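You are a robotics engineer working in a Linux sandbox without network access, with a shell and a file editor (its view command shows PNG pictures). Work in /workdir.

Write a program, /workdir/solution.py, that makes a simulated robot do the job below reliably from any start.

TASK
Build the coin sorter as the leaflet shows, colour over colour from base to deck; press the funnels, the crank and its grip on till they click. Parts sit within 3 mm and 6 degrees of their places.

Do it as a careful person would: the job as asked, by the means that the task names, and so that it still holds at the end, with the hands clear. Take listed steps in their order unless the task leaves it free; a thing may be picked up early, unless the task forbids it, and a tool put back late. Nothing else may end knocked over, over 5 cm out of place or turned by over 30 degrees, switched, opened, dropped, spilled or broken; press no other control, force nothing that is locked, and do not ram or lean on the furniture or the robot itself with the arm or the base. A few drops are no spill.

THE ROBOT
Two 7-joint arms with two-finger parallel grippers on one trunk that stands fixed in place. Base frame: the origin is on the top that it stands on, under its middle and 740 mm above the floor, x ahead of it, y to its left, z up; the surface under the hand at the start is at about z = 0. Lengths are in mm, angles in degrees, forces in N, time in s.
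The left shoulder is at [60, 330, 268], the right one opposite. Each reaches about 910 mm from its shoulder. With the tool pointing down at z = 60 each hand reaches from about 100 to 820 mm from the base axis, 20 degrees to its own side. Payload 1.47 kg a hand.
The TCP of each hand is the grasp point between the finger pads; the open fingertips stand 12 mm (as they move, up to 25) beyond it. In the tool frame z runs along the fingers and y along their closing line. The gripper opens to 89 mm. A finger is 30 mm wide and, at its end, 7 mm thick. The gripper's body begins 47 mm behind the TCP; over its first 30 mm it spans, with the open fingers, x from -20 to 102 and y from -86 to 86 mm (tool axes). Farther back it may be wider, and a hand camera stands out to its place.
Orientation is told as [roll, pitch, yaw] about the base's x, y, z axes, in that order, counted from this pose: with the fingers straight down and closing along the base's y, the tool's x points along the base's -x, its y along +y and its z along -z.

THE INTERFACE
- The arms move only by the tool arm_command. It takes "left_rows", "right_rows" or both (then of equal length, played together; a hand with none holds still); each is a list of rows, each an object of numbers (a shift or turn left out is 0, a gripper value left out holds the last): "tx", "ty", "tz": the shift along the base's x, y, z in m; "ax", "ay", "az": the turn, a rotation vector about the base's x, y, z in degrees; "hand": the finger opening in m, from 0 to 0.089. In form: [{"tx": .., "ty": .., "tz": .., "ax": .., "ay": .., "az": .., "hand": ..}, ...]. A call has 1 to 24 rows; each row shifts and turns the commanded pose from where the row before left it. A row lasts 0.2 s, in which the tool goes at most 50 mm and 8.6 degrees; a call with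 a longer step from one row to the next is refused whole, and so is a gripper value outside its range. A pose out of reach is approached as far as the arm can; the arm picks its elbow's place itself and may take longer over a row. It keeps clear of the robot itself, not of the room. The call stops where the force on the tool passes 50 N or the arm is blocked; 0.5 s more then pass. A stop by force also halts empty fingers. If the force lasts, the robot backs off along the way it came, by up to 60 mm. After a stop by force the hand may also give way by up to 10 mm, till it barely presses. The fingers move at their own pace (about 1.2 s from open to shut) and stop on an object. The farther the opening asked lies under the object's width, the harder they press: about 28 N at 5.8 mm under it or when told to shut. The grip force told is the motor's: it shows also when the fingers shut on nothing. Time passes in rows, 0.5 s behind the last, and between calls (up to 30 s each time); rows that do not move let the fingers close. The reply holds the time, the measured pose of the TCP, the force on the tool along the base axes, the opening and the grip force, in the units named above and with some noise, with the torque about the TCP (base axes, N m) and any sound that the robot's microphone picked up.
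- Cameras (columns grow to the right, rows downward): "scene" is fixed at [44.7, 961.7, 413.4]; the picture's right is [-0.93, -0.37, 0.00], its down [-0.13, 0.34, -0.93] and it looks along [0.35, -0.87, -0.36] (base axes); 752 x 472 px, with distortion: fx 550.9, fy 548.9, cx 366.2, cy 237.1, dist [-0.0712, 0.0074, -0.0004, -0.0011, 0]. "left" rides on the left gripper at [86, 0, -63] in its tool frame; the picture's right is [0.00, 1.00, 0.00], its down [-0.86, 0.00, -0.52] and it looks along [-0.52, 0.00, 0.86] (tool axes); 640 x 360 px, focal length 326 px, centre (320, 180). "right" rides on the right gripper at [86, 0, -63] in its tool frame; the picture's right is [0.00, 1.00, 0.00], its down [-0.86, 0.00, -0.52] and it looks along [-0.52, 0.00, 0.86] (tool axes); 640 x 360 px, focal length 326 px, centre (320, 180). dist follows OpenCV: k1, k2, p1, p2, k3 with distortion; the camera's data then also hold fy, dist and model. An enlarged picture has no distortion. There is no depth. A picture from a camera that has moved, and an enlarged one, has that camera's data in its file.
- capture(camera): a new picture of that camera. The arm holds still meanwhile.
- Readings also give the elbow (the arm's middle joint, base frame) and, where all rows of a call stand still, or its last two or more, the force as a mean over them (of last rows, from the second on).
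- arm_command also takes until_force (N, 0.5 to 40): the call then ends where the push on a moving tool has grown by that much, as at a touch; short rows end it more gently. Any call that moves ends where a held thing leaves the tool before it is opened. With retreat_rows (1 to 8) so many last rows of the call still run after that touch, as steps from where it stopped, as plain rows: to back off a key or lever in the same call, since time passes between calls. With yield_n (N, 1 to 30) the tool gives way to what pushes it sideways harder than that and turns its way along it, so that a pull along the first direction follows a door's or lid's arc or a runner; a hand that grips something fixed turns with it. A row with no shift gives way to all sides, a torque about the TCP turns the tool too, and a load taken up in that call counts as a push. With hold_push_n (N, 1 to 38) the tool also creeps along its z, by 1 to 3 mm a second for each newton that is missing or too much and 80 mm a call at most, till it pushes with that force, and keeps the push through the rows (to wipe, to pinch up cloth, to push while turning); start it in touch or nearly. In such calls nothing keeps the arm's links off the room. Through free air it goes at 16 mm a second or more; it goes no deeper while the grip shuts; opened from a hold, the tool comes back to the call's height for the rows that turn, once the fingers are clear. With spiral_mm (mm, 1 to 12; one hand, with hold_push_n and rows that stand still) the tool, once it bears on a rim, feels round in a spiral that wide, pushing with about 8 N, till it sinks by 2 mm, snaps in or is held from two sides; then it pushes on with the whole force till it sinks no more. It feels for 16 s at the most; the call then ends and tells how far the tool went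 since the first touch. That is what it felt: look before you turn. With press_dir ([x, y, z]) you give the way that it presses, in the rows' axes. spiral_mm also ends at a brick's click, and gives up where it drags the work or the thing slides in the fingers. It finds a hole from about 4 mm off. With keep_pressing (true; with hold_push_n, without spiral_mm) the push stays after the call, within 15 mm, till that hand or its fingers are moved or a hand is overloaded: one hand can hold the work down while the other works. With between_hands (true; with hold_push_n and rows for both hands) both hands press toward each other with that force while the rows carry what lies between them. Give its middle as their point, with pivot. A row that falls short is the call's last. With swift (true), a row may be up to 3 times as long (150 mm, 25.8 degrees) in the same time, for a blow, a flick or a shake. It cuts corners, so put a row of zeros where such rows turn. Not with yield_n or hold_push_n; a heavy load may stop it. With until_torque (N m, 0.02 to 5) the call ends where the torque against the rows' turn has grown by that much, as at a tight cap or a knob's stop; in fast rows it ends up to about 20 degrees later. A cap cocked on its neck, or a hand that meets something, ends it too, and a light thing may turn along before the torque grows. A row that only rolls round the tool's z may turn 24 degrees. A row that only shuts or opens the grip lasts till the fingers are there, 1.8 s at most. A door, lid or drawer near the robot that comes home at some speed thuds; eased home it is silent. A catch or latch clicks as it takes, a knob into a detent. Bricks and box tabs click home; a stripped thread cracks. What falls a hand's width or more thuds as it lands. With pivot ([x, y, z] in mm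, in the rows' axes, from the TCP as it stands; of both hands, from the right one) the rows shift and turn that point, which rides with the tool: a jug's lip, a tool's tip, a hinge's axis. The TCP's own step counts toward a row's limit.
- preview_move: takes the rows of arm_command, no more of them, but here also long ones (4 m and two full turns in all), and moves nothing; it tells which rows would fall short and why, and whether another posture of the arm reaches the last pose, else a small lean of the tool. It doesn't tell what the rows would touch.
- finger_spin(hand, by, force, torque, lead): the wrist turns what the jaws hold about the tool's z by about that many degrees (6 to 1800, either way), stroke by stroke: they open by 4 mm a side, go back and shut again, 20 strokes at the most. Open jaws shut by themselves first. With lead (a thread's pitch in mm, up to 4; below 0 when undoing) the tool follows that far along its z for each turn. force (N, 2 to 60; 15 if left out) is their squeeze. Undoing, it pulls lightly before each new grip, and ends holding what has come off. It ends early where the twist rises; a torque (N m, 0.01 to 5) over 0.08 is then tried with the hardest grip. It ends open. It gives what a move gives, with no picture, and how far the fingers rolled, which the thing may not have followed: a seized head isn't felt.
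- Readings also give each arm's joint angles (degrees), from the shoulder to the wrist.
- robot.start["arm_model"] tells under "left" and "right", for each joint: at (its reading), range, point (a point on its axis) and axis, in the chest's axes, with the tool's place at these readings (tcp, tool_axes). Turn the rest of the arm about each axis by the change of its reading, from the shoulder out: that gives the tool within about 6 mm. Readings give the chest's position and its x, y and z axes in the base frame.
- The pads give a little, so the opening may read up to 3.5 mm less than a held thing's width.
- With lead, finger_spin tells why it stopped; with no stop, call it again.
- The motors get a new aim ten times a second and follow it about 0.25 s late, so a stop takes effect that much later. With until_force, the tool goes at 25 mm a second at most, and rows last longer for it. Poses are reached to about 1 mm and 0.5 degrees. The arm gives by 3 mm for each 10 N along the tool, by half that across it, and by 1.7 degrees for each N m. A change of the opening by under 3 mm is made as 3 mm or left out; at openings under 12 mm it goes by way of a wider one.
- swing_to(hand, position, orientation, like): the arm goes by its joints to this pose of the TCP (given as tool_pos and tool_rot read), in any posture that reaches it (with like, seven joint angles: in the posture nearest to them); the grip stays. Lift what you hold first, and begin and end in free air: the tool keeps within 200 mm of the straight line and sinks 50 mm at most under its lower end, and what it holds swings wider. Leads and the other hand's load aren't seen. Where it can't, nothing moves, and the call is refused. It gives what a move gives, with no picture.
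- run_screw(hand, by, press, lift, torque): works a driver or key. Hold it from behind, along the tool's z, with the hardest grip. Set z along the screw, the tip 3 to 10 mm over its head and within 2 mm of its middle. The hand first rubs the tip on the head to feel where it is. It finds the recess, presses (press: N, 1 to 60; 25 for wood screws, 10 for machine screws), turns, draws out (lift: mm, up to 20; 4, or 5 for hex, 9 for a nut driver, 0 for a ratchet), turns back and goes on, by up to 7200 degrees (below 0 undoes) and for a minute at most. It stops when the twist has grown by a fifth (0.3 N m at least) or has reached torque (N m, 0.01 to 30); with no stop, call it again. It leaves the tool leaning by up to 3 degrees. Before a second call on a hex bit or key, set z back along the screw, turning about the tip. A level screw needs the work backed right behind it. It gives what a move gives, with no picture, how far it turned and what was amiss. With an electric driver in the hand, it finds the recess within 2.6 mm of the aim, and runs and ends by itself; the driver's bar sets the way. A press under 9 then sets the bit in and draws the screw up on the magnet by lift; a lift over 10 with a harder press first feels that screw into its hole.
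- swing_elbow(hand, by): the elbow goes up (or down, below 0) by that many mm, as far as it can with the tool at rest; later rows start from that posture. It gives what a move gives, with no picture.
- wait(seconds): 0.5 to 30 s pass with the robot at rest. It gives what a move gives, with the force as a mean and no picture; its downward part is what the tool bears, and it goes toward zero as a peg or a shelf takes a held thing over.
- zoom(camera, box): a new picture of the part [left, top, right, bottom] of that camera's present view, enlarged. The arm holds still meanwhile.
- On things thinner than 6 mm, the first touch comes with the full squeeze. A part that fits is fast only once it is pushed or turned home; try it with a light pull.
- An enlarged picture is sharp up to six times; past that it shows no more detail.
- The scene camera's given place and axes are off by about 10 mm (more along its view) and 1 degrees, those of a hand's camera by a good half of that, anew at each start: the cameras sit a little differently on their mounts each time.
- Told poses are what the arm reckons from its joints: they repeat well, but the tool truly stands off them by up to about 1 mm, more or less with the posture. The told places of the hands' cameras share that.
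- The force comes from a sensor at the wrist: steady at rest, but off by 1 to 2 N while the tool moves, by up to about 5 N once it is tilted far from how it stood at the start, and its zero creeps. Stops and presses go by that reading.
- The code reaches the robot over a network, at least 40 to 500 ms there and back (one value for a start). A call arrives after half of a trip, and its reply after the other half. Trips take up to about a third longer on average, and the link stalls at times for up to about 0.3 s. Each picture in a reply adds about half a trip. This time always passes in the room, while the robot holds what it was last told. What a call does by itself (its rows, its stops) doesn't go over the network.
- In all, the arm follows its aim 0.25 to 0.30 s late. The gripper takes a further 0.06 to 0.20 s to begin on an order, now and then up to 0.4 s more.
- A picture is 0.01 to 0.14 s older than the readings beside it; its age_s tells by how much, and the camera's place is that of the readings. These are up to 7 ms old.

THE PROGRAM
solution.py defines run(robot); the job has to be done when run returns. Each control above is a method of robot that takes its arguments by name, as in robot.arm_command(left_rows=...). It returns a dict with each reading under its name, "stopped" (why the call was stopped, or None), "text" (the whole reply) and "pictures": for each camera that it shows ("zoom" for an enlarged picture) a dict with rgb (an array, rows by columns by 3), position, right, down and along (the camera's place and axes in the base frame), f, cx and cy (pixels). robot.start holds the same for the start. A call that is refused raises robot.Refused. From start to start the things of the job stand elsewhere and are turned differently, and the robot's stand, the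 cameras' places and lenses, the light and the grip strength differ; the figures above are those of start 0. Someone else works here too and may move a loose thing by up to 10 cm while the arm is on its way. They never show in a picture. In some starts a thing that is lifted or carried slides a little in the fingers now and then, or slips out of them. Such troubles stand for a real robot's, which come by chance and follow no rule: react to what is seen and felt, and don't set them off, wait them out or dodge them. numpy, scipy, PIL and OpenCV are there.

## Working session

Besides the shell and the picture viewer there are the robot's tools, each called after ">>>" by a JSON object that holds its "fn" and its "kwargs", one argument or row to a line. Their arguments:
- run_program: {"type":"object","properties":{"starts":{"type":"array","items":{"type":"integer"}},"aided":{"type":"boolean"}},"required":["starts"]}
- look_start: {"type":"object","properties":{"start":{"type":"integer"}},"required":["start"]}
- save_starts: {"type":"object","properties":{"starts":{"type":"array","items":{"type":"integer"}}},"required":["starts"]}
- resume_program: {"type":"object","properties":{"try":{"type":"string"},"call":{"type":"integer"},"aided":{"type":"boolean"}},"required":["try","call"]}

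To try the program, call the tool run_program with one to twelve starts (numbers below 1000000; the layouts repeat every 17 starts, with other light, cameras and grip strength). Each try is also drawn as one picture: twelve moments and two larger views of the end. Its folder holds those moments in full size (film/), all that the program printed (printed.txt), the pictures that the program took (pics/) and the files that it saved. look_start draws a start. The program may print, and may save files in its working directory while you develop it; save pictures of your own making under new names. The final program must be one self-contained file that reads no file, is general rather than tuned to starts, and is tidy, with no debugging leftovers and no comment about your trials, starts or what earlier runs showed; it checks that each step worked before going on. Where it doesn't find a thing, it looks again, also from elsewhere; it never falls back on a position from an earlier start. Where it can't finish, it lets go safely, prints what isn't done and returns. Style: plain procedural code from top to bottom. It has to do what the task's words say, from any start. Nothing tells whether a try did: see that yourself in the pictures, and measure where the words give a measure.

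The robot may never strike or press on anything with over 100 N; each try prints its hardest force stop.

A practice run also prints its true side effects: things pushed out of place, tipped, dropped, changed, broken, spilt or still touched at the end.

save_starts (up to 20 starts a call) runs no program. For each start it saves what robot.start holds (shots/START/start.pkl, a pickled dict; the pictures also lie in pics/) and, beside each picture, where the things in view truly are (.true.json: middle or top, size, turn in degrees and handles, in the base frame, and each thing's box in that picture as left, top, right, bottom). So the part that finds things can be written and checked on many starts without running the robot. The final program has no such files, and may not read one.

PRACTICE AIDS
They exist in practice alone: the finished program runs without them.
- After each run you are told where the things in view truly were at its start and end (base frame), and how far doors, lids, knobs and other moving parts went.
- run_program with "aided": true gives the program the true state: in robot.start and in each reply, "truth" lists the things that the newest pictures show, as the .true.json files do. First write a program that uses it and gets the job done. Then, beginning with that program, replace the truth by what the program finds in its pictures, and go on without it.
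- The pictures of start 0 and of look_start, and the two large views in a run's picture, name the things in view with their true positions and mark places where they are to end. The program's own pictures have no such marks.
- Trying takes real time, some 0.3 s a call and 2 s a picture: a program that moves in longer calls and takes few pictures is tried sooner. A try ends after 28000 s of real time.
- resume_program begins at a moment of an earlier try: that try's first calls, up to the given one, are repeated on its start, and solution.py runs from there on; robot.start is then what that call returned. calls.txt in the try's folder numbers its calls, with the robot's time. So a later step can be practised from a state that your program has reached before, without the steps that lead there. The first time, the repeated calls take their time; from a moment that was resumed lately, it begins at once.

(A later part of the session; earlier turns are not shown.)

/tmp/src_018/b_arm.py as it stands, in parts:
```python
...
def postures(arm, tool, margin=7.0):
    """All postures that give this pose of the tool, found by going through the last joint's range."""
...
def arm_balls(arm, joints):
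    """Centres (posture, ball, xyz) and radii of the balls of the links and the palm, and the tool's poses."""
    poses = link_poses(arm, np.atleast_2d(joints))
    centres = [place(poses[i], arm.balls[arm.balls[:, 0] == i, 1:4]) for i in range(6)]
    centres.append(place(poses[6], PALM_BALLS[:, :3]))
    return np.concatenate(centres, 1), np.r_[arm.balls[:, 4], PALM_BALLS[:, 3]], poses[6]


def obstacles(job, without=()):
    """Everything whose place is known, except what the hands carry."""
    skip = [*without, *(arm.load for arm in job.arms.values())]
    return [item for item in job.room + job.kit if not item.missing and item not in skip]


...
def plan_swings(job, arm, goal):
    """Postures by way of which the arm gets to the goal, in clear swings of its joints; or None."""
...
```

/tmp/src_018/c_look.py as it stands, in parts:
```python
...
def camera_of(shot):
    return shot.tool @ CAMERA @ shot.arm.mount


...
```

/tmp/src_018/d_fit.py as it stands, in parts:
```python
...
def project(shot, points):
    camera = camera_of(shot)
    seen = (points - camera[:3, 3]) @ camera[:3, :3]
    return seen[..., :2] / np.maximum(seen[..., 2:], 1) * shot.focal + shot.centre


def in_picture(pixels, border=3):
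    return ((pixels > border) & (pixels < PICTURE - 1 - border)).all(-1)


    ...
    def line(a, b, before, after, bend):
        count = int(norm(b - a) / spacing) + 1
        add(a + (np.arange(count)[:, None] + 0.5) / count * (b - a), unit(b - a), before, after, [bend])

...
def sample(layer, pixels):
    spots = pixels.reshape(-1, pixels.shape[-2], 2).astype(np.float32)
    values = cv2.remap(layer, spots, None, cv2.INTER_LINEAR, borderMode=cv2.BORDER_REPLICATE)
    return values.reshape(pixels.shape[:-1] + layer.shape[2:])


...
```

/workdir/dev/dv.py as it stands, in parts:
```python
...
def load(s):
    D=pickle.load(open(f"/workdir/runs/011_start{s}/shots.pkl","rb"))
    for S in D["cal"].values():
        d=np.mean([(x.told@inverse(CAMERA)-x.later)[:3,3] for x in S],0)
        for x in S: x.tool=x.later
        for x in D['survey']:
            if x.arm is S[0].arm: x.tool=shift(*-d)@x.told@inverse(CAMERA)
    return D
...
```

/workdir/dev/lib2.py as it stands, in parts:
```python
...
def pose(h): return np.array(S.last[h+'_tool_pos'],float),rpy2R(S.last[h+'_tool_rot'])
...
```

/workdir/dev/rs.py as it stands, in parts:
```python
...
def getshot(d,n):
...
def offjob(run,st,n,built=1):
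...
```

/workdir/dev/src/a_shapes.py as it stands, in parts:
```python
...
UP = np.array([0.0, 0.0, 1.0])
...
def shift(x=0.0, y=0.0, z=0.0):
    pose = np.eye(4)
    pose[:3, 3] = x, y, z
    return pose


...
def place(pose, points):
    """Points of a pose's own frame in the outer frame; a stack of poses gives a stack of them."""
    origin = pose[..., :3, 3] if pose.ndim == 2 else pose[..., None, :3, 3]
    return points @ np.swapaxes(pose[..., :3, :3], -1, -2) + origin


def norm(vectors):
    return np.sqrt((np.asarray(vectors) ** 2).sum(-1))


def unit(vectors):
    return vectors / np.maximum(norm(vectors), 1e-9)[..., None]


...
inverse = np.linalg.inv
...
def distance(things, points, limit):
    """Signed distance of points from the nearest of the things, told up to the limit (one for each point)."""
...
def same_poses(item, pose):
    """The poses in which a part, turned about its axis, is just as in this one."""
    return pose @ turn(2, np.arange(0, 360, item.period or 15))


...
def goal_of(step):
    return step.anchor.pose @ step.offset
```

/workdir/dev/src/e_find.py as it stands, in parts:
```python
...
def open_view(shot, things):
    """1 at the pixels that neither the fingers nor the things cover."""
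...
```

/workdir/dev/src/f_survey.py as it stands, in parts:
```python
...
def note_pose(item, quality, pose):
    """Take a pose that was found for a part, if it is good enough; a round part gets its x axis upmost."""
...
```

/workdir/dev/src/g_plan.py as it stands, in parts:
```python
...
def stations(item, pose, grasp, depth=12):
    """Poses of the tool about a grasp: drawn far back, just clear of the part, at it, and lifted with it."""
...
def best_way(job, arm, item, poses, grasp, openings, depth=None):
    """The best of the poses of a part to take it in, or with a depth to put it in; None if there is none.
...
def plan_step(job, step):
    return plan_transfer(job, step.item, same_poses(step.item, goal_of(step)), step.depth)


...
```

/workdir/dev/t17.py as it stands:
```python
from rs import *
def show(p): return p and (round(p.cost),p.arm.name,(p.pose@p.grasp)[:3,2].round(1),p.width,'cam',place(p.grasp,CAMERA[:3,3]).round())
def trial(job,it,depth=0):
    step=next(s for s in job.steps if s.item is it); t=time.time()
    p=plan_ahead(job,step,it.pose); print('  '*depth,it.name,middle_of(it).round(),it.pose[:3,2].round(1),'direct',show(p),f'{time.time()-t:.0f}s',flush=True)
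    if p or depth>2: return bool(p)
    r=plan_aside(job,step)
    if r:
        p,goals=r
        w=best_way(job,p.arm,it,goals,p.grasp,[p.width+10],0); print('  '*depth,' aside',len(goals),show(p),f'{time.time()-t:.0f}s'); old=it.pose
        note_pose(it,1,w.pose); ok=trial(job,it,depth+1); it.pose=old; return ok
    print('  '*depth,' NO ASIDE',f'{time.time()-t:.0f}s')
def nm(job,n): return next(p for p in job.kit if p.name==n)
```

View /tmp/v.png

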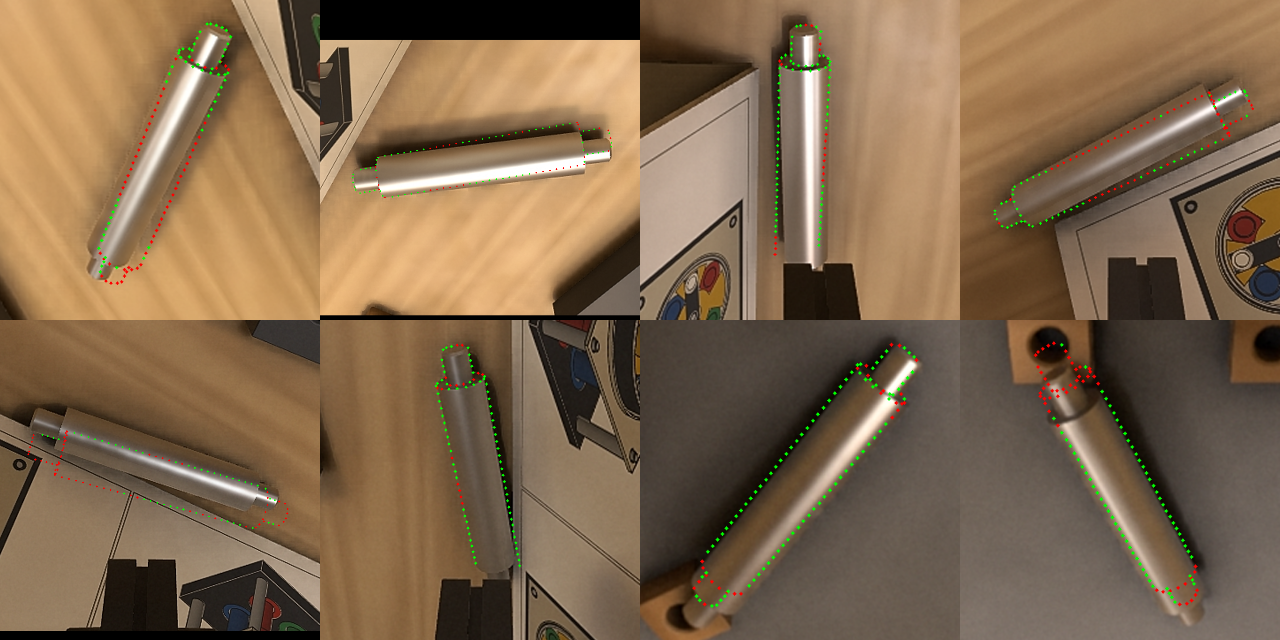

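```bash
cd /workdir/dev; cat > t27.py <<'E'
from t17 import *
def lying(it,c,z):
    z=unit(np.array(z,float)); x=unit(np.cross(np.cross(z,UP),z)); P=np.eye(4); P[:3,:3]=np.c_[x,np.cross(z,x),z]
    note_pose(it,1,shift(*c)@P@shift(*-it.middle))
def case(run,st,n,k,c=None,z=None):
    job=offjob(run,st,n); it=job.kit[k] if isinstance(k,int) else nm(job,k)
    if k=='pillar':
        L=[p for p in job.kit if p.kind=='pillar']; it=next((p for p in L if p.missing),None) or next(p for p in L if abs(p.pose[2,2])<.5)
    if c: lying(it,c,z)
    print('==',st); return job,it
C={'205':(19,205,83,'red funnel'),'213':(19,213,95,'blue funnel'),'210':(19,210,99,'green funnel'),'207':(19,207,64,'red funnel',(269,-42,23),(0,-1,0)),
'208':(19,208,308,'pillar'),'212':(19,212,86,'pillar',(535,-23,9),(0,-1,0)),'215':(19,215,84,'pillar',(542,66,9),(.2,-.98,0)),'217':(19,217,143,'pillar',(472,116,9),(.75,.66,0))}
if __name__=='__main__':
    for a in sys.argv[1:]: trial(*case(*C[a]))
E
(OMP_NUM_THREADS=1 python t27.py 205 213 210 207 > /tmp/a.txt 2>&1 &  OMP_NUM_THREADS=1 python t27.py 208 212 215 217 > /tmp/b.txt 2>&1; wait); cat /tmp/a.txt /tmp/b.txt | cut -c1-200; grep -n -A22 "inspect pillar = True shot74" ../runs/019_start215/log.txt | cut -c1-150 | tail -3;  sed -n '272,300p' ../runs/019_start215/log.txt | cut -c1-160
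```

```text
== 205
 red funnel [ 242. -208.   22.] [-0. -0. -1.] direct None 0s
  NO ASIDE 3s
== 213
 blue funnel [202. -23.  13.] [ 0.  0. -1.] direct None 0s
  NO ASIDE 2s
== 210
 green funnel [290. 139.  40.] [0.  0.9 0.3] direct None 1s
  NO ASIDE 3s
== 207
 red funnel [269. -42.  23.] [ 0. -1.  0.] direct (137, 'left', array([ 0.2,  0.3, -0.9]), np.float64(44.0), 'cam', array([ 53.,   0., 127.])) 2s
== 208
 pillar [ 604. -438.   11.] [0.8 0.7 0. ] direct (248, 'right', array([ 0.,  0., -1.]), np.float64(18.0), 'cam', array([ 81.,   0., 163.])) 0s
== 212
 pillar [535. -23.   9.] [ 0. -1.  0.] direct None 0s
  NO ASIDE 1s
== 215
 pillar [542.  66.   9.] [ 0.2 -1.   0. ] direct None 0s
  NO ASIDE 1s
== 217
 pillar [472. 116.   9.] [0.8 0.7 0. ] direct (208, 'right', array([ 0.,  0., -1.]), np.float64(18.0), 'cam', array([ 81.,   0., 163.])) 1s
240- 853.5 #505  do_step pillar !! (test drop of the pillar)
241- 853.5 #505  > withdraw left
242- 854.6 #506  > fell_into_place pillar
1023.3 #588   measure_anchor base = True 0.83 <[371.9 144.5  -0.1] z[  0   0 100] a-82.0> 
1028.8 #592   push_home <[432.9 223.  108.1] z[  9  24 -97] a67.3> = 0.38 <[433.  223.1 108.5] z[  9  25 -96] a67.4> 
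1033.9 #597   measure_anchor base = True 0.79 <[371.4 144.4  -0.1] z[  0   0 100] a-81.9> 
1033.9 #597   sits_right pillar (shot104) = False q0.84 off [-0.4  0.7  2.5] (2.67,0.02) 
1047.0 #603   measure_anchor base = True 0.83 <[372.  144.3  -0.1] z[  0   0 100] a-82.1> 
1047.0 #603   sits_right pillar (shot105,shot106) = True q0.73 off [-0.2  0.3 -0.2] (0.39,0.03) 
1047.0 #603  > do_step pillar
1047.0 #603   plan_transfer pillar = plan left c139 tool <[246.8 241.2  38.9] z[ 37  60 -71] a58.1> q[ 94. -14. -12. 151. -29.  83. 156.]  [4s]
1067.3 #608   follow pillar shot107 = True q0.84 <[295.1 317.7  17.8] z[-53 -85   0] a58.1> 
1073.7 #611   follow pillar shot108 = True q0.84 <[294.9 317.6  17.5] z[-53 -85   0] a58.1> 
1082.6 #618    REFUSED swing_to it found no way there; nothing moved [ 85. -31. -15. 150. -42.  91. -42.]
1084.3 #620    REFUSED swing_to it found no way there; nothing moved [ 66. -30.   2. 151. -37.  86. -48.]
1086.0 #622    REFUSED swing_to it found no way there; nothing moved [ 79. -42.  -6. 159. -45.  86. -54.]
1087.8 #624    REFUSED swing_to it found no way there; nothing moved [ 95. -44. -19. 158. -50.  93. -48.]
1089.5 #625   carry left = None [ 80. -35. -13. 163. -40.  87. 145.] [2s]
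1089.5 #625  do_step pillar !! the pillar does not go in
1089.5 #625  > withdraw left
1090.6 #626  > put_back left
1090.6 #626   spare_places pillar = ([ 460. -360.    0.],[ 360. -360.    0.],[ 180. -100.    0.],[ 160. -100.    0.],[160. -20.   0.],[140. 580.   0.])  
1091.6 #627   carry left = <[294.9 317.6  17.5] z[-53 -85   0] a58.1> [ 84. -35. -16. 163. -41.  88. 147.] 
1092.6 #629   measure_load shot109 d [0.1 0.5 0. ] [-0.1 -0.1  0.1] share 0.85 fits 2 w 17.6
1101.1 #631      | arm_command stopped in row 15 (left hand): touch 
1106.8 #636   follow pillar shot110 = True q0.87 <[295.3 317.3  17.4] z[-53 -85   0] a-121.8> 
1106.8 #636  > do_step pillar
1106.8 #636   plan_transfer pillar = None  
1106.8 #636   > set_aside pillar
1106.8 #636    spare_places pillar = ([ 460. -360.    0.],[ 360. -360.    0.],[ 180. -100.    0.],[ 160. -100.    0.],[160. -20.   0.],[140. 580.   0.])  
1106.8 #636   set_aside pillar = False  
1106.8 #636  do_step pillar !! the pillar cannot be reached
```

```bash
cd /workdir/runs; grep -H "REFUSED" 01[789]_start*/log.txt | sed 's/_start/:/; s/.log.txt//; s/REFUSED swing_to it found no way there; nothing moved//' | awk '{$2="";print}' | cut -c1-80 | awk '{k=substr($1,1,8); c[k]++; if(c[k]<=4) print}' | head -60; echo; grep -h "carry" 01[789]_start*/log.txt | grep -v None | grep -o "\[[^]]*\] *$" | tr -d '[]' | awk '$4>145' | head -20
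```

```text
017:102:1162.0  [-48. -27. 69. 154. 119. 98. 42.]
017:102:1163.3  [-68. -30. 90. 154. 124. 106. 36.]
017:102:1164.8  [ 29. 21. -12. 125. 82. 101. 33.]
017:102:1166.5  [-93. -29. 109. 141. 106. 113. 33.]
017:108:  #118 [ 48. 27. 13. 111. 28. -10. 112.]
017:108:  #120 [ 40. 21. 15. 109. 23. -17. 100.]
017:108:  #123 [ 30. 43. 47. 100. -130. 28. 111.]
017:108:  #125 [ 53. 32. -8. 99. -82. 3. 119.]
018:115:  #277 [ 0. -92. 9. 148. 31. 129. -102.]
018:115:  #278 [ -13. -94. 9. 146. 30. 136. -114.]
019:204:  #437 [ 2. -69. 18. 144. 5. 114. 129.]
019:207:  #143 [ 22. -83. 48. 147. -166. -37. -144.]
019:207:  #145 [ 22. -83. 48. 147. -166. -37. -144.]
019:207:  #147 [ 22. -83. 48. 147. -166. -37. -144.]
019:207:  #398 [ 35. 47. 103. 100. -44. 92. -69.]
019:209:  #240 [ 16. 25. -1. 114. 68. 90. -141.]
019:209:  #242 [ 43. 29. -33. 113. 77. 101. -144.]
019:210:  #160 [ 56. 28. -50. 114. -6. 101. 150.]
019:210:  #162 [ 43. 23. -36. 114. -10. 102. 156.]
019:213:  #236 [ 50. 12. -14. 147. -72. -54. 24.]
019:213:  #238 [ 76. 15. -40. 147. -71. -60. 27.]
019:213:  #241 [ 90. 21. -55. 146. -70. -65. 30.]
019:213:  #243 [103. 33. -70. 145. -66. -77. 36.]
019:214:  #413 [-62. -19. 86. 145. -24. -2. 18.]
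019:214:  #415 [-65. -45. 83. 145. -3. -3. 22.]
019:214:  #417 [-53. -22. 74. 129. -67. -23. 18.]
019:214:  #420 [ -2. 10. 39. 120. 9. 45. 34.]
019:215:1082.6  [ 85. -31. -15. 150. -42. 91. -42.]
019:215:1084.3  [ 66. -30. 2. 151. -37. 86. -48.]
019:215:1086.0  [ 79. -42. -6. 159. -45. 86. -54.]
019:215:1087.8  [ 95. -44. -19. 158. -50. 93. -48.]
019:217:  #325 [ 46. 15. 64. 87. -13. 86. -99.]
019:217:  #326 [ 39. 23. 78. 87. -21. 88. -93.]
019:217:  #327 [ 70. 9. 35. 88. -4. 85. -105.]
019:217:  #329 [ 37. 31. 88. 86. -30. 92. -87.]

 32. -23.   0. 147.   0.  56.  32. 
 39. -29.   8. 151. -15.  45.  56. 
-70. -13.  92. 153. 115.  91.  29. 
 -75.  -27.   96.  153.  121.  106. -148. 
 57.   5. -35. 151. 110.  85.  24. 
 138.  -20.  -70.  164. -145.   83.  152. 
 44. -24.  10. 146.   5.  59.  48. 
 47. -32.  -7. 154.  -4.  57. -84. 
 36. -35.  -7. 156.  -4.  60.  11. 
 44. -34.  -4. 150.  -2.  64.  35. 
 42. -35.  -2. 149.  -1.  66. 124. 
 36. -29.  -4. 154.  -2.  55.  59. 
 29. -24.  -5. 154.  36.  53.  72. 
 44. -21.  -9. 146.  -4.  55. -87. 
 26. -27.  -1. 150.  -0.  56.  21. 
 31. -32.  -1. 151.  -1.  61.   9. 
  63.  -33.  -24.  153.  -15.   59. -151. 
 44. -34. -17. 154. -11.  60.  14. 
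 39. -33.  -2. 149.  -1.  64. -42. 
 34. -34.   3. 149.   2.  65. 134. 
```

```bash
cd /workdir/runs; grep -H "swing_to stop\|swing_to.*stopped" 01[789]_start*/log.txt | cut -c1-230; sed -n '40,60p' 019_start207/log.txt | cut -c1-150 | grep -v find; grep -n "swing_to" 019_start207/calls.txt | sed -n '1,3p' | cut -c1-250; grep -n "funnel" 019_start207/log.txt | grep -E "inspect|follow|plan" | grep -i orange | cut -c1-190 | head -8
```

```text
017_start110/log.txt:1089.2 #614       | swing_to heard: thud / stopped (left hand): the held thing left the tool thud
017_start111/log.txt:1392.3 #929       | swing_to heard: thud / stopped (left hand): the held thing left the tool thud
018_start102/log.txt: 216.5 #111       | swing_to heard: thud / stopped (left hand): the held thing left the tool thud
018_start111/log.txt: 347.9 #195       | swing_to heard: thud / stopped (right hand): the held thing left the tool thud
018_start115/log.txt:1888.8 #942     | swing_to the left forearm leant on something, up to 37 N / hardest press of base, trunk or arm so far: 37 N / stops so far: 9 / stopped (left hand): the arm was blocked 
019_start204/log.txt:1507.8 #828       | swing_to the right forearm leant on something, up to 138 N / hardest press of base, trunk or arm so far: 105 N / stops so far: 1 / stopped (right hand): the arm was blocked (forearm on some
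019_start204/log.txt:1511.2 #830       | swing_to the right forearm leant on something, up to 22 N / hardest press of base, trunk or arm so far: 105 N / stops so far: 2 / stopped (right hand): the arm was blocked (forearm on somet
019_start204/log.txt:1514.7 #832       | swing_to the right forearm leant on something, up to 53 N / hardest press of base, trunk or arm so far: 105 N / stops so far: 3 / stopped (right hand): the arm was blocked 
019_start207/log.txt:1022.4 #549       | swing_to the right upper arm leant on something, up to 349 N / hardest press of base, trunk or arm so far: 346 N / stops so far: 1 / stopped (right hand): the arm was blocked (upper arm on 
019_start210/log.txt: 332.6 #164       | swing_to heard: thud / stopped (right hand): the held thing left the tool thud
 233.3 #114   measure_anchor base = True 0.72 <[223.   86.9  -0. ] z[  0   0 100] a-11.0> 
 233.3 #114   sits_right green tube (shot31,shot32) = False q0.18 off [-0.9  0.8  2.3] (2.57,0.00) 
 233.3 #114  fell_into_place green tube = False  [2s]
 233.3 #114  > locate green tube
 244.1 #120   check_loose_parts  = None ['green tube'] 
 256.7 #126   inspect green tube = True shot36 q0.85 <[205.8  36.5  32.9] z[-68  73   0] a132.9> [2s]
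 256.7 #126  locate green tube = True  [7s]
 256.7 #126  > do_step green tube
 256.7 #126   plan_transfer green tube = plan left c380 tool <[172.4  72.3  50.8] z[ 18 -19 -97] a132.9> q[ -15.  -58.   53.  155. -124.  -64.  -45.] 
 272.7 #133   follow green tube shot37 = True q0.89 <[206.   36.2  34.4] z[-68  73   0] a132.9> 
 278.1 #136   follow green tube shot38 = True q0.91 <[206.  36.  34.] z[-69  73   0] a132.9> 
 287.2 #143    REFUSED swing_to it found no way there; nothing moved [  22.  -83.   48.  147. -166.  -37. -144.]
 288.7 #145    REFUSED swing_to it found no way there; nothing moved [  22.  -83.   48.  147. -166.  -37. -144.]
 290.4 #147    REFUSED swing_to it found no way there; nothing moved [  22.  -83.   48.  147. -166.  -37. -144.]
 305.1 #153   carry left = <[187.8  63.2   9. ] z[  0   0 100] a154.0> [-151.   86.  -91.  157. -157.  -27. -111.] 
 310.6 #156   measure_load shot39 d [-0.7  0.6 -0.7] [-0.1  2.  -0.2] share 0.79 fits 12 w 24.4
 310.6 #156   measure_anchor base = True 0.80 <[222.7  86.3  -0.5] z[  0   0 100] a-10.8> 
 315.4 #159       | arm_command stopped in row 8 (left hand): touch 
1:1 2.1 s swing_to
2:2 4.0 s swing_to
3:3 9.9 s swing_to
162: 736.5 #406   inspect orange funnel !! no camera can be brought to look there
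170: 750.8 #409   plan_transfer orange funnel = plan right c145 tool <[  17.3 -189.9   35.8] z[-14 -48 -87] a-106.6> q[ -18.   57.  114.  147.  -28.   91. -126.]  [12s]
210: 929.8 #508   plan_transfer orange funnel = plan right c145 tool <[  17.3 -189.9   35.8] z[-14 -48 -87] a-106.6> q[ -18.   57.  114.  147.  -28.   91. -126.]  [9s]
211: 949.2 #514   follow orange funnel shot102 = True q0.89 <[  14.5 -195.3    0.5] z[  0   0 100] a73.4> 
212: 955.7 #517   follow orange funnel shot103 = True q0.93 <[  14.3 -195.5    0.6] z[  0   0 100] a73.4> 
223:1000.9 #544   inspect orange funnel = True shot107 q0.73 <[  11.2 -196.5    0. ] z[  0   0 100] a2.9> [4s]
302:1162.8 #621   inspect orange funnel = True shot127 q0.78 <[  11.9 -197.7    0.5] z[  0   0 100] a2.5> 
305:1162.8 #621   plan_transfer orange funnel = plan right c136 tool <[  18.9 -184.2   34.7] z[-33 -63 -71] a-117.5> q[  -9.   36.   91.  135.  -13.   89. -141.]  [9s]
```

```bash
cd /workdir/runs; grep -n -B7 -A9 "1507.8 #828" 019_start204/log.txt | cut -c1-330; echo; grep -n -B7 -A4 "1022.4 #549" 019_start207/log.txt | cut -c1-330; echo; grep -n -B4 -A2 "1888.8 #942" 018_start115/log.txt | cut -c1-200; ls 019_start204/film
```

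```text
479-1463.3 #805      bear 27: at [347.6  85.3 185.6] aim [345.6  86.8 176. ] F [-2.9  2.7 18.4] w 22.0
480-1464.2 #806       | arm_command heard: snap 
481-1466.4 #808   push_home <[346.3  86.1 185.8] z[   0    0 -100] a-90.8> = -1.11 <[347.   85.8 184.5] z[   0    0 -100] a-90.7>snap 
482-1470.5 #811  > do_step grip
483-1470.5 #811   plan_transfer grip = plan right c119 tool <[ 479.8 -367.5   33.1] z[  0 -50 -87] a90.2> q[ 76.   5. -59. 128. -28.  62. -57.]  [5s]
484-1486.4 #818   follow grip shot130 = True q0.93 <[ 479.9 -394.1   11.9] z[  0 100   1] a-89.5> 
485-1493.8 #821   follow grip shot131 = True q0.81 <[ 479.8 -394.3   11.2] z[  0 100   1] a-89.5> 
486:1507.8 #828       | swing_to the right forearm leant on something, up to 138 N / hardest press of base, trunk or arm so far: 105 N / stops so far: 1 / stopped (right hand): the arm was blocked (forearm on something outside) 
487-1509.1 #829       | wait hardest press of base, trunk or arm so far: 105 N / stops so far: 1 
488-1511.2 #830       | swing_to the right forearm leant on something, up to 22 N / hardest press of base, trunk or arm so far: 105 N / stops so far: 2 / stopped (right hand): the arm was blocked (forearm on something outside) 
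489-1512.5 #831       | wait the right forearm leant on something, up to 13 N / hardest press of base, trunk or arm so far: 105 N / stops so far: 2 
490-1514.7 #832       | swing_to the right forearm leant on something, up to 53 N / hardest press of base, trunk or arm so far: 105 N / stops so far: 3 / stopped (right hand): the arm was blocked 
491-1515.9 #833       | wait the right forearm leant on something, up to 13 N / hardest press of base, trunk or arm so far: 105 N / stops so far: 3 
492-1519.0 #834       | swing_to the right forearm leant on something, up to 11 N / hardest press of base, trunk or arm so far: 105 N / stops so far: 3 
493-1519.0 #834   carry right = <[347.1  45.2 170.1] z[  0   0 100] a-44.6> [  32.   13.   -7.  114.   56.   88. -132.] [3s]
494-1520.0 #835      | arm_command hardest press of base, trunk or arm so far: 105 N / stops so far: 3 
495-1521.3 #836      | wait hardest press of base, trunk or arm so far: 105 N / stops so far: 3 

224-1000.9 #544  locate orange funnel = True  [8s]
225-1000.9 #544  > do_step green funnel
226-1000.9 #544   plan_transfer green funnel = plan left c60 tool <[ 213.  -152.    45.1] z[   0    0 -100] a164.9> q[  74.   11.   -2.  115.    0.   54. -123.]  [6s]
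227-1000.9 #544  do_step green funnel !! the right arm has no clear way
228-1000.9 #544  > withdraw right
229-1013.1 #547  > do_step red funnel
230-1013.1 #547   > locate red funnel
231:1022.4 #549       | swing_to the right upper arm leant on something, up to 349 N / hardest press of base, trunk or arm so far: 346 N / stops so far: 1 / stopped (right hand): the arm was blocked (upper arm on something outside) 
232-1024.1 #550       | swing_to the right upper arm leant on something, up to 4 N / hardest press of base, trunk or arm so far: 346 N / stops so far: 1 
233-1026.9 #551       | swing_to hardest press of base, trunk or arm so far: 346 N / stops so far: 1 
234-1028.4 #552       | swing_to hardest press of base, trunk or arm so far: 346 N / stops so far: 1 
235-1029.9 #553       | arm_command hardest press of base, trunk or arm so far: 346 N / stops so far: 1 

402-1882.4 #938  > withdraw left
403-1884.2 #939      | wait stops so far: 6 
404-1885.4 #940      | arm_command left hand out of reach, approached as far as the arm can: row 2 (row 2: the arm is stretched; short by 14.0 mm and 0.0 degrees) / the left forearm leant on something
405-1886.5 #941      | arm_command left hand out of reach, approached as far as the arm can: row 2 (row 2: the arm is stretched; short by 6.0 mm and 0.0 degrees) / the left forearm leant on something,
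406:1888.8 #942     | swing_to the left forearm leant on something, up to 37 N / hardest press of base, trunk or arm so far: 37 N / stops so far: 9 / stopped (left hand): the arm was blocked 
407:1888.8 #942  > withdraw left
408-1890.1 #943      | wait the left forearm leant on something, up to 9 N / hardest press of base, trunk or arm so far: 37 N / stops so far: 9 
409-1891.3 #944      | arm_command the left forearm leant on something, up to 32 N / hardest press of base, trunk or arm so far: 37 N / stops so far: 10 / stopped in row 2 (left hand): the arm was blo
00_0s.png
01_41s.png
02_79s.png
03_149s.png
04_248s.png
05_386s.png
06_481s.png
07_683s.png
08_937s.png
09_1159s.png
10_1356s.png
11_1571s.png
```

```bash
cd /workdir; python - <<'E'
import cv2,glob,numpy as np
a=cv2.imread('runs/019_start204/film/10_1356s.png'); b=cv2.imread('runs/019_start204/film/11_1571s.png'); c=cv2.imread('start0/pics/000_scene.png'); d=cv2.imread(sorted(glob.glob('runs/019_start207/film/*'))[7]); print(sorted(glob.glob('runs/019_start207/film/*')),a.shape,c.shape)
r=lambda i: cv2.resize(i,(640,400))
cv2.imwrite('/tmp/v.png',np.vstack([np.hstack([r(a),r(b)]),np.hstack([r(c),r(d)])]))
E
python - <<'E'
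import json,glob
for f in sorted(glob.glob('/workdir/shots/0/pics/*scene*.true.json')+glob.glob('/workdir/shots/0/*scene*.true.json'))[:1]:
    D=json.load(open(f)); 
    for t in (D if isinstance(D,list) else D.get('things',D)): print(t['name'],t.get('centre'),t.get('size'))
E
sed -n '826,834p' runs/019_start204/calls.txt
```

```text
['runs/019_start207/film/00_0s.png', 'runs/019_start207/film/01_61s.png', 'runs/019_start207/film/02_98s.png', 'runs/019_start207/film/03_217s.png', 'runs/019_start207/film/04_345s.png', 'runs/019_start207/film/05_527s.png', 'runs/019_start207/film/06_734s.png', 'runs/019_start207/film/07_1024s.png', 'runs/019_start207/film/08_1260s.png', 'runs/019_start207/film/09_1557s.png', 'runs/019_start207/film/10_1825s.png', 'runs/019_start207/film/11_2227s.png'] (400, 640, 3) (472, 752, 3)
sorter base [345.0, 90.0, 11.0] [184.0, 184.0, 21.0]
dime sorting tube [360.0, -58.0, 40.0] [25.0, 25.0, 64.0]
cent sorting tube [464.0, -150.0, 32.0] [26.0, 26.0, 64.0]
nickel sorting tube [335.0, -284.0, 40.0] [28.0, 28.0, 64.0]
quarter sorting tube [364.0, -124.0, 40.0] [31.0, 31.0, 64.0]
sorter pillar [407.0, -86.0, 64.0] [18.0, 18.0, 110.0]
sorter pillar [407.0, -152.0, 64.0] [18.0, 18.0, 110.0]
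sorter pillar [407.0, -218.0, 64.0] [18.0, 18.0, 110.0]
sorter pillar [407.0, -284.0, 64.0] [18.0, 18.0, 110.0]
sorting deck [430.0, 435.0, 37.0] [170.0, 170.0, 34.0]
hopper ring [268.0, 293.0, 26.0] [126.0, 126.0, 36.0]
star wheel [222.0, 480.0, 36.0] [114.0, 114.0, 55.0]
dime funnel [257.0, -138.0, 21.0] [44.0, 44.0, 26.0]
cent funnel [273.0, -282.0, 21.0] [44.0, 44.0, 26.0]
nickel funnel [251.0, -64.0, 21.0] [44.0, 44.0, 26.0]
quarter funnel [166.0, -239.0, 13.0] [44.0, 44.0, 26.0]
826 1504.5 s arm_command
827 1507.8 s swing_to
828 1509.1 s wait
829 1511.2 s swing_to
830 1512.5 s wait
831 1514.7 s swing_to
832 1515.9 s wait
833 1519.0 s swing_to
834 1520.0 s arm_command
```

View /tmp/v.png

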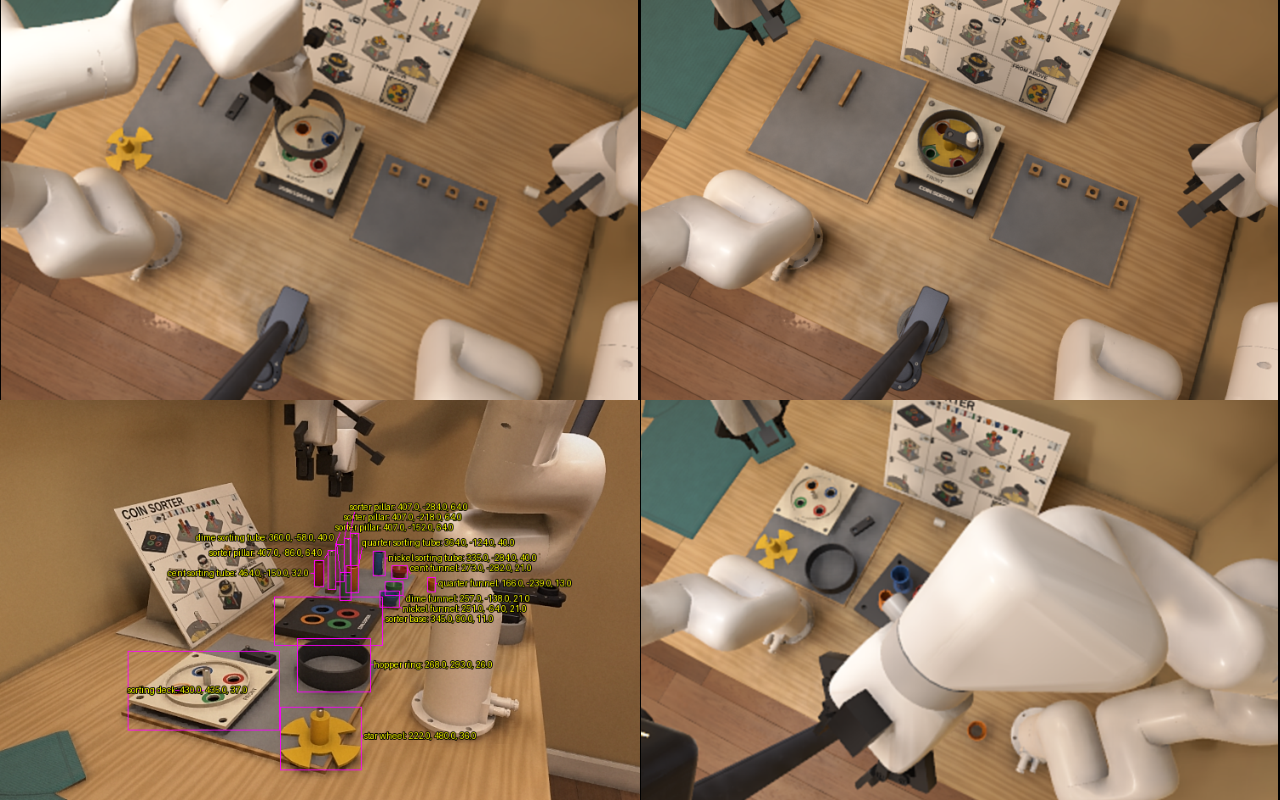

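```bash
cd /workdir/dev; cat > t28.py <<'E'
from rs import *
import glob,os,re
seen={}
for d in sorted(glob.glob('/workdir/runs/01[789]_start*')):
    st=int(d.split('start')[1]); seen.setdefault(st%17,[]).append(d)
print({k:[x[-12:] for x in v][-1] for k,v in sorted(seen.items())})
X,Y=np.meshgrid(np.arange(-60,820,1.5),np.arange(-420,-600,-1.5)); P=np.stack([X,Y,0*X],-1); ims=[]
for k,v in sorted(seen.items()):
    d=v[-1]; cal=getshot(d,25); acc=np.zeros(X.shape+(3,)); W=np.zeros(X.shape)+1e-9
    for n in range(1,9):
        s=getshot(d,n)
        if s.arm.name!='right': continue
        for m in range(19,60):
            c=getshot(d,m)
            if c.arm.name=='right': s.arm=c.arm; break
        px=project(s,P); ok=in_picture(px)&(place(inverse(camera_of(s)),P.reshape(-1,3))[:,2].reshape(X.shape)>0); ok=ok*sample(open_view(s,[]),px)
        w=ok/norm(P-camera_of(s)[:3,3])**8*1e20; acc+=sample(s.rgb,px)*w[...,None]; W+=w
    im=(acc/W[...,None]).astype(np.uint8).copy()
    for y in(-450,-485,-520):
        for x in range(0,580,40): cv2.line(im,(x,int((-420-y)/1.5)),(x+5,int((-420-y)/1.5)),(0,255,255) if y==-485 else (255,255,255))
    cv2.putText(im,f'{k} {d[-3:]}',(4,14),0,.5,(255,255,0),1); ims.append(im)
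if len(ims)%2: ims.append(ims[0]*0)
cv2.imwrite('/tmp/v.png',np.vstack([np.hstack(ims[i:i+2]) for i in range(0,len(ims),2)])[...,::-1])
E
OMP_NUM_THREADS=1 python t28.py
```

```text
{0: '019_start204', 1: '019_start205', 3: '019_start207', 4: '019_start208', 5: '019_start209', 6: '019_start210', 7: '018_start109', 8: '019_start212', 9: '019_start213', 10: '019_start214', 11: '019_start215', 12: '018_start114', 13: '019_start217', 14: '019_start218', 15: '018_start117', 16: '018_start118'}
```

View /tmp/v.png

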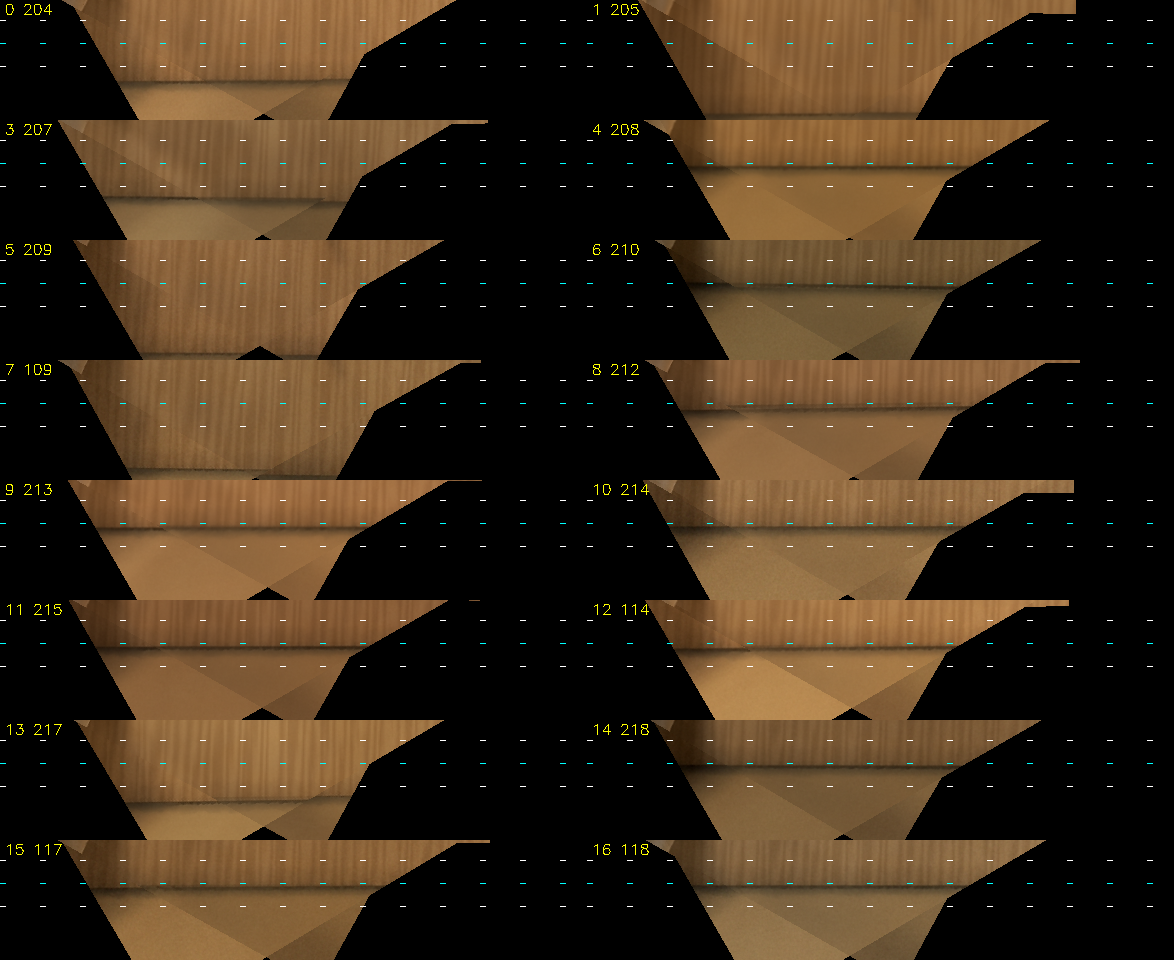

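```bash
cd /workdir/dev; cat > t29.py <<'E'
from t17 import *
job=offjob(19,204,131,built=17); it=nm(job,'grip'); step=job.steps[-1]; arm=job.arms['right']
p=plan_step(job,step); print(show(p),p.joints.round())
far,near,tool,lifted=stations(it,p.pose,p.grasp)
q=p.joints
for t in(near,tool,lifted):
    o=postures(arm,t); q=o[norm(o-q).argmin()]
print('lifted',q.round(),lifted[:3,3].round())
job.readings['right_joint angles']=q; job.readings['right_grip_width']=21; arm.load=it; arm.grasp=inverse(p.grasp); arm.width=21; it.pose=lifted@arm.grasp
print([(t.name,t.pose[:3,3].round()) for t in job.room if t.name=='leaflet'])
for k in range(4):
    w=best_way(job,arm,it,same_poses(it,goal_of(step)),p.grasp,[31],step.depth); sw=plan_swings(job,arm,w.joints); job.refused.append(w.joints)
    print('goal',w.joints.round(),'swings',[s.round() for s in sw])
    a=q
    for b in sw:
        way=np.linspace(a,b,30); c,r,tl=arm_balls(arm,way); a=b
        for t in obstacles(job):
            g=(distance([t],c[:,7:],r[7:]+100)-r[7:])
            if g.min()<60: print('   ',t.name,g.min().round(),np.unravel_index(g.argmin(),g.shape))
        print('    tool y',tl[:,1,3].min().round(),'x',tl[:,0,3].max().round(),'z',tl[:,2,3].min().round(),'line',norm(tl[:,:3,3]-np.linspace(tl[0,:3,3],tl[-1,:3,3],30)).max().round())
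E
OMP_NUM_THREADS=1 python t29.py; grep -n -A12 "1519.0 #834   carry" ../runs/019_start204/log.txt | cut -c1-140 | grep -v hardest
```

```text
(109, 'right', array([-0. , -0.5, -0.9]), np.float64(21.0), 'cam', array([ 33.,   0., 134.])) [ 76.   5. -59. 128. -27.  62. -57.]
lifted [ 53.  -2. -44. 131. -36.  60. -60.] [ 480. -366.  167.]
[('leaflet', array([548.,  98.,   3.]))]
goal [  61.   17.  -40.  113.   61.   94. -135.] swings [array([  62.,   12.,  -41.,  110.,   59.,   97., -129.]), array([  61.,   17.,  -40.,  113.,   61.,   94., -135.])]
    bounds 33.0 (np.int64(0), np.int64(4))
    tool y -366.0 x 480.0 z 160.0 line 61.0
    tool y 30.0 x 363.0 z 233.0 line 1.0
goal [  74.    4.  -50.  127.   66.   78. -129.] swings [array([  95.,   -4.,  -68.,  125.,   59.,   75., -120.]), array([  74.,    4.,  -50.,  127.,   66.,   78., -129.])]
    bounds 33.0 (np.int64(0), np.int64(4))
    tool y -366.0 x 480.0 z 156.0 line 57.0
    bounds 40.0 (np.int64(0), np.int64(4))
    tool y 27.0 x 358.0 z 233.0 line 3.0
goal [  35.   13.  -10.  113.   56.   88. -132.] swings [array([  27.,    9.,   -2.,  110.,   54.,   91., -126.]), array([  35.,   13.,  -10.,  113.,   56.,   88., -132.])]
    bounds 33.0 (np.int64(0), np.int64(4))
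    tool y -366.0 x 480.0 z 162.0 line 58.0
    tool y 30.0 x 363.0 z 233.0 line 1.0
goal [  77.   24.  -60.  112.   67.  102. -138.] swings [array([  81.,   19.,  -64.,  109.,   65.,  104., -132.]), array([  77.,   24.,  -60.,  112.,   67.,  102., -138.])]
    bounds 33.0 (np.int64(0), np.int64(4))
    tool y -366.0 x 480.0 z 154.0 line 72.0
    tool y 30.0 x 362.0 z 233.0 line 1.0
493:1519.0 #834   carry right = <[347.1  45.2 170.1] z[  0   0 100] a-44.6> [  32.   13.   -7.  114.   56.   88. -132.] [3s]
496-1521.3 #837   measure_load shot132 d [ 0.2 -0.6 -0.2] [0.1 0.2 0.2] share 0.83 fits 2 w 20.8
497-1521.3 #837   measure_anchor crank = True 0.71 <[346.7  88.2 158.3] z[  0   0 100] a-89.5> 
502-1527.4 #841      bear 6: at [362.9  29.  207.3] aim [362.9  29.2 207.3] F [ 0.   0.1 -0.6] w 20.8
505-1529.6 #843      bear 6: at [362.4  29.8 206.5] aim [362.6  29.6 205.9] F [-0.2  0.3 -0.4] w 20.8
```

```bash
cd /workdir; cat > solution.py <<'E'
def run(robot):
    print(robot.start['text'])
    print(robot.wait(seconds=0.5)['text'])
    for c in ('scene', 'left', 'right'):
        robot.capture(camera=c)
E
```

```text
(no output)
```

>>> {"fn": "resume_program", "kwargs": {
  "try": "019_start204",
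  "call": 827
}}

```text
start 204: the program ran to its end; ended at 1508 s after 4 calls; force stops 0; side effects: cs grip is still touched; picture: runs/020_start204/film.png
truly, at the start (base frame, mm): sorter base middle [345.0, 90.0, 11.0], turned -90.0 degrees; dime sorting tube middle [360.0, -58.0, 40.0], turned 50.0 degrees; cent sorting tube middle [464.0, -150.0, 32.0], turned 115.0 degrees; nickel sorting tube middle [335.0, -284.0, 40.0], turned -90.0 degrees; quarter sorting tube middle [364.0, -124.0, 40.0], turned 73.0 degrees; sorter pillar middle [407.0, -86.0, 64.0], turned -90.0 degrees; sorter pillar middle [407.0, -152.0, 64.0], turned -90.0 degrees; sorter pillar middle [407.0, -218.0, 64.0], turned -90.0 degrees; sorter pillar middle [407.0, -284.0, 64.0], turned -90.0 degrees; sorting deck middle [430.0, 435.0, 37.0], turned -90.0 degrees; hopper ring middle [268.0, 293.0, 26.0], turned -90.0 degrees; star wheel middle [222.0, 480.0, 36.0], turned -18.0 degrees; dime funnel middle [257.0, -138.0, 21.0], turned -147.0 degrees; cent funnel middle [273.0, -282.0, 21.0], turned -18.0 degrees; nickel funnel middle [251.0, -64.0, 21.0], turned -166.0 degrees; quarter funnel middle [166.0, -239.0, 13.0], turned -166.0 degrees
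truly, at the end (base frame, mm): sorter base middle [345.0, 90.0, 11.0], turned -90.0 degrees; sorter pillar middle [418.0, 17.0, 64.0], turned -76.0 degrees; sorter pillar middle [418.0, 163.0, 64.0], turned -59.0 degrees; sorter pillar middle [272.0, 163.0, 64.0], turned -24.0 degrees; sorter pillar middle [272.0, 17.0, 64.0], turned -41.0 degrees; sorting deck middle [346.0, 89.0, 124.0], turned -90.0 degrees; hopper ring middle [346.0, 90.0, 131.0], turned -22.0 degrees; star wheel middle [346.0, 89.0, 141.0], turned 179.0 degrees; dime funnel middle [315.0, 120.0, 78.0], turned -170.0 degrees; cent funnel middle [315.0, 60.0, 78.0], turned 0.0 degrees; quarter funnel middle [375.0, 120.0, 78.0], turned 88.0 degrees; sorter crank middle [346.0, 67.0, 168.0], turned -91.0 degrees; crank grip middle [427.0, -232.0, 130.0], turned -76.0 degrees; tube parts board middle [335.0, -185.0, 10.0], turned -90.0 degrees; hopper parts board middle [360.0, 375.0, 10.0], turned -90.0 degrees; coin sorter leaflet middle [644.0, 98.0, 133.0], turned -90.0 degrees
time_s: 1505.7
left_tool_pos: [330.3, 412.6, 349.7]
left_tool_rot: [0.1, -0.1, 60.0]
left_contact_force: [0.1, -0.6, -1.0]
left_ft_torque: [0.06, 0.0, 0.04]
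left_grip_width: 32.4
left_gripper_force: 0.0
left_joint angles: [6.3, -39.8, -15.2, 129.7, -9.8, 89.1, -125.3]
left_elbow: [-86.0, 360.2, 526.1]
right_tool_pos: [426.3, -230.0, 156.9]
right_tool_rot: [-0.1, -1.4, -81.8]
right_contact_force: [-0.3, -0.5, 0.0]
right_ft_torque: [0.08, -0.02, 0.04]
right_grip_width: 20.8
right_gripper_force: 27.9
right_joint angles: [73.6, -20.4, -55.7, 140.7, -22.7, 53.7, -64.7]
right_elbow: [81.1, -414.3, 553.0]
the right forearm leant on something, up to 57 N
chest position: [-0.1, 0.1, 268.1]
chest axes: [[1.0, 0.0, 0.0], [0.0, 1.0, 0.0], [0.0, 0.0, 1.0]]
hardest press of base, trunk or arm so far: 31 N
stops so far: 1
stopped (right hand): the arm was blocked (forearm on something outside); the commanded pose is now the measured one
time_s: 1507.0
left_tool_pos: [330.3, 412.6, 349.7]
left_tool_rot: [0.1, -0.1, 60.0]
left_contact_force: [0.1, -0.6, -0.9]
left_mean force: [0.07, -0.61, -0.93]
left_ft_torque: [0.07, 0.0, 0.04]
left_grip_width: 32.4
left_gripper_force: 0.1
left_joint angles: [6.3, -39.8, -15.2, 129.7, -9.8, 89.1, -125.3]
left_elbow: [-86.0, 360.2, 526.1]
right_tool_pos: [426.3, -230.2, 156.9]
right_tool_rot: [-0.1, -1.4, -81.8]
right_contact_force: [-0.4, -0.5, 0.1]
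right_mean force: [-0.41, -0.44, 0.02]
right_ft_torque: [0.08, -0.03, 0.04]
right_grip_width: 20.8
right_gripper_force: 28.0
right_joint angles: [73.6, -20.4, -55.8, 140.7, -22.7, 53.8, -64.7]
right_elbow: [81.1, -414.3, 553.0]
chest position: [-0.1, 0.1, 268.1]
chest axes: [[1.0, 0.0, 0.0], [0.0, 1.0, 0.0], [0.0, 0.0, 1.0]]
hardest press of base, trunk or arm so far: 31 N
stops so far: 1
```

```bash
cd /workdir; ls runs/020_start204 runs/020_start204/pics | head -30; python - <<'E'
import cv2,glob,numpy as np
P=sorted(glob.glob('runs/020_start204/pics/*.png'))[-3:]; F=sorted(glob.glob('runs/020_start204/film/*'))[-1]
r=lambda p: cv2.resize(cv2.imread(p),(640,400))
cv2.imwrite('/tmp/v.png',np.vstack([np.hstack([r(P[0]),r(P[1])]),np.hstack([r(P[2]),r(F)])]))
E
```

```text
runs/020_start204:
calls.txt
film
film.png
pics
printed.txt
solution.py

runs/020_start204/pics:
885_scene.json
885_scene.png
886_left.json
886_left.png
887_right.json
887_right.png
```

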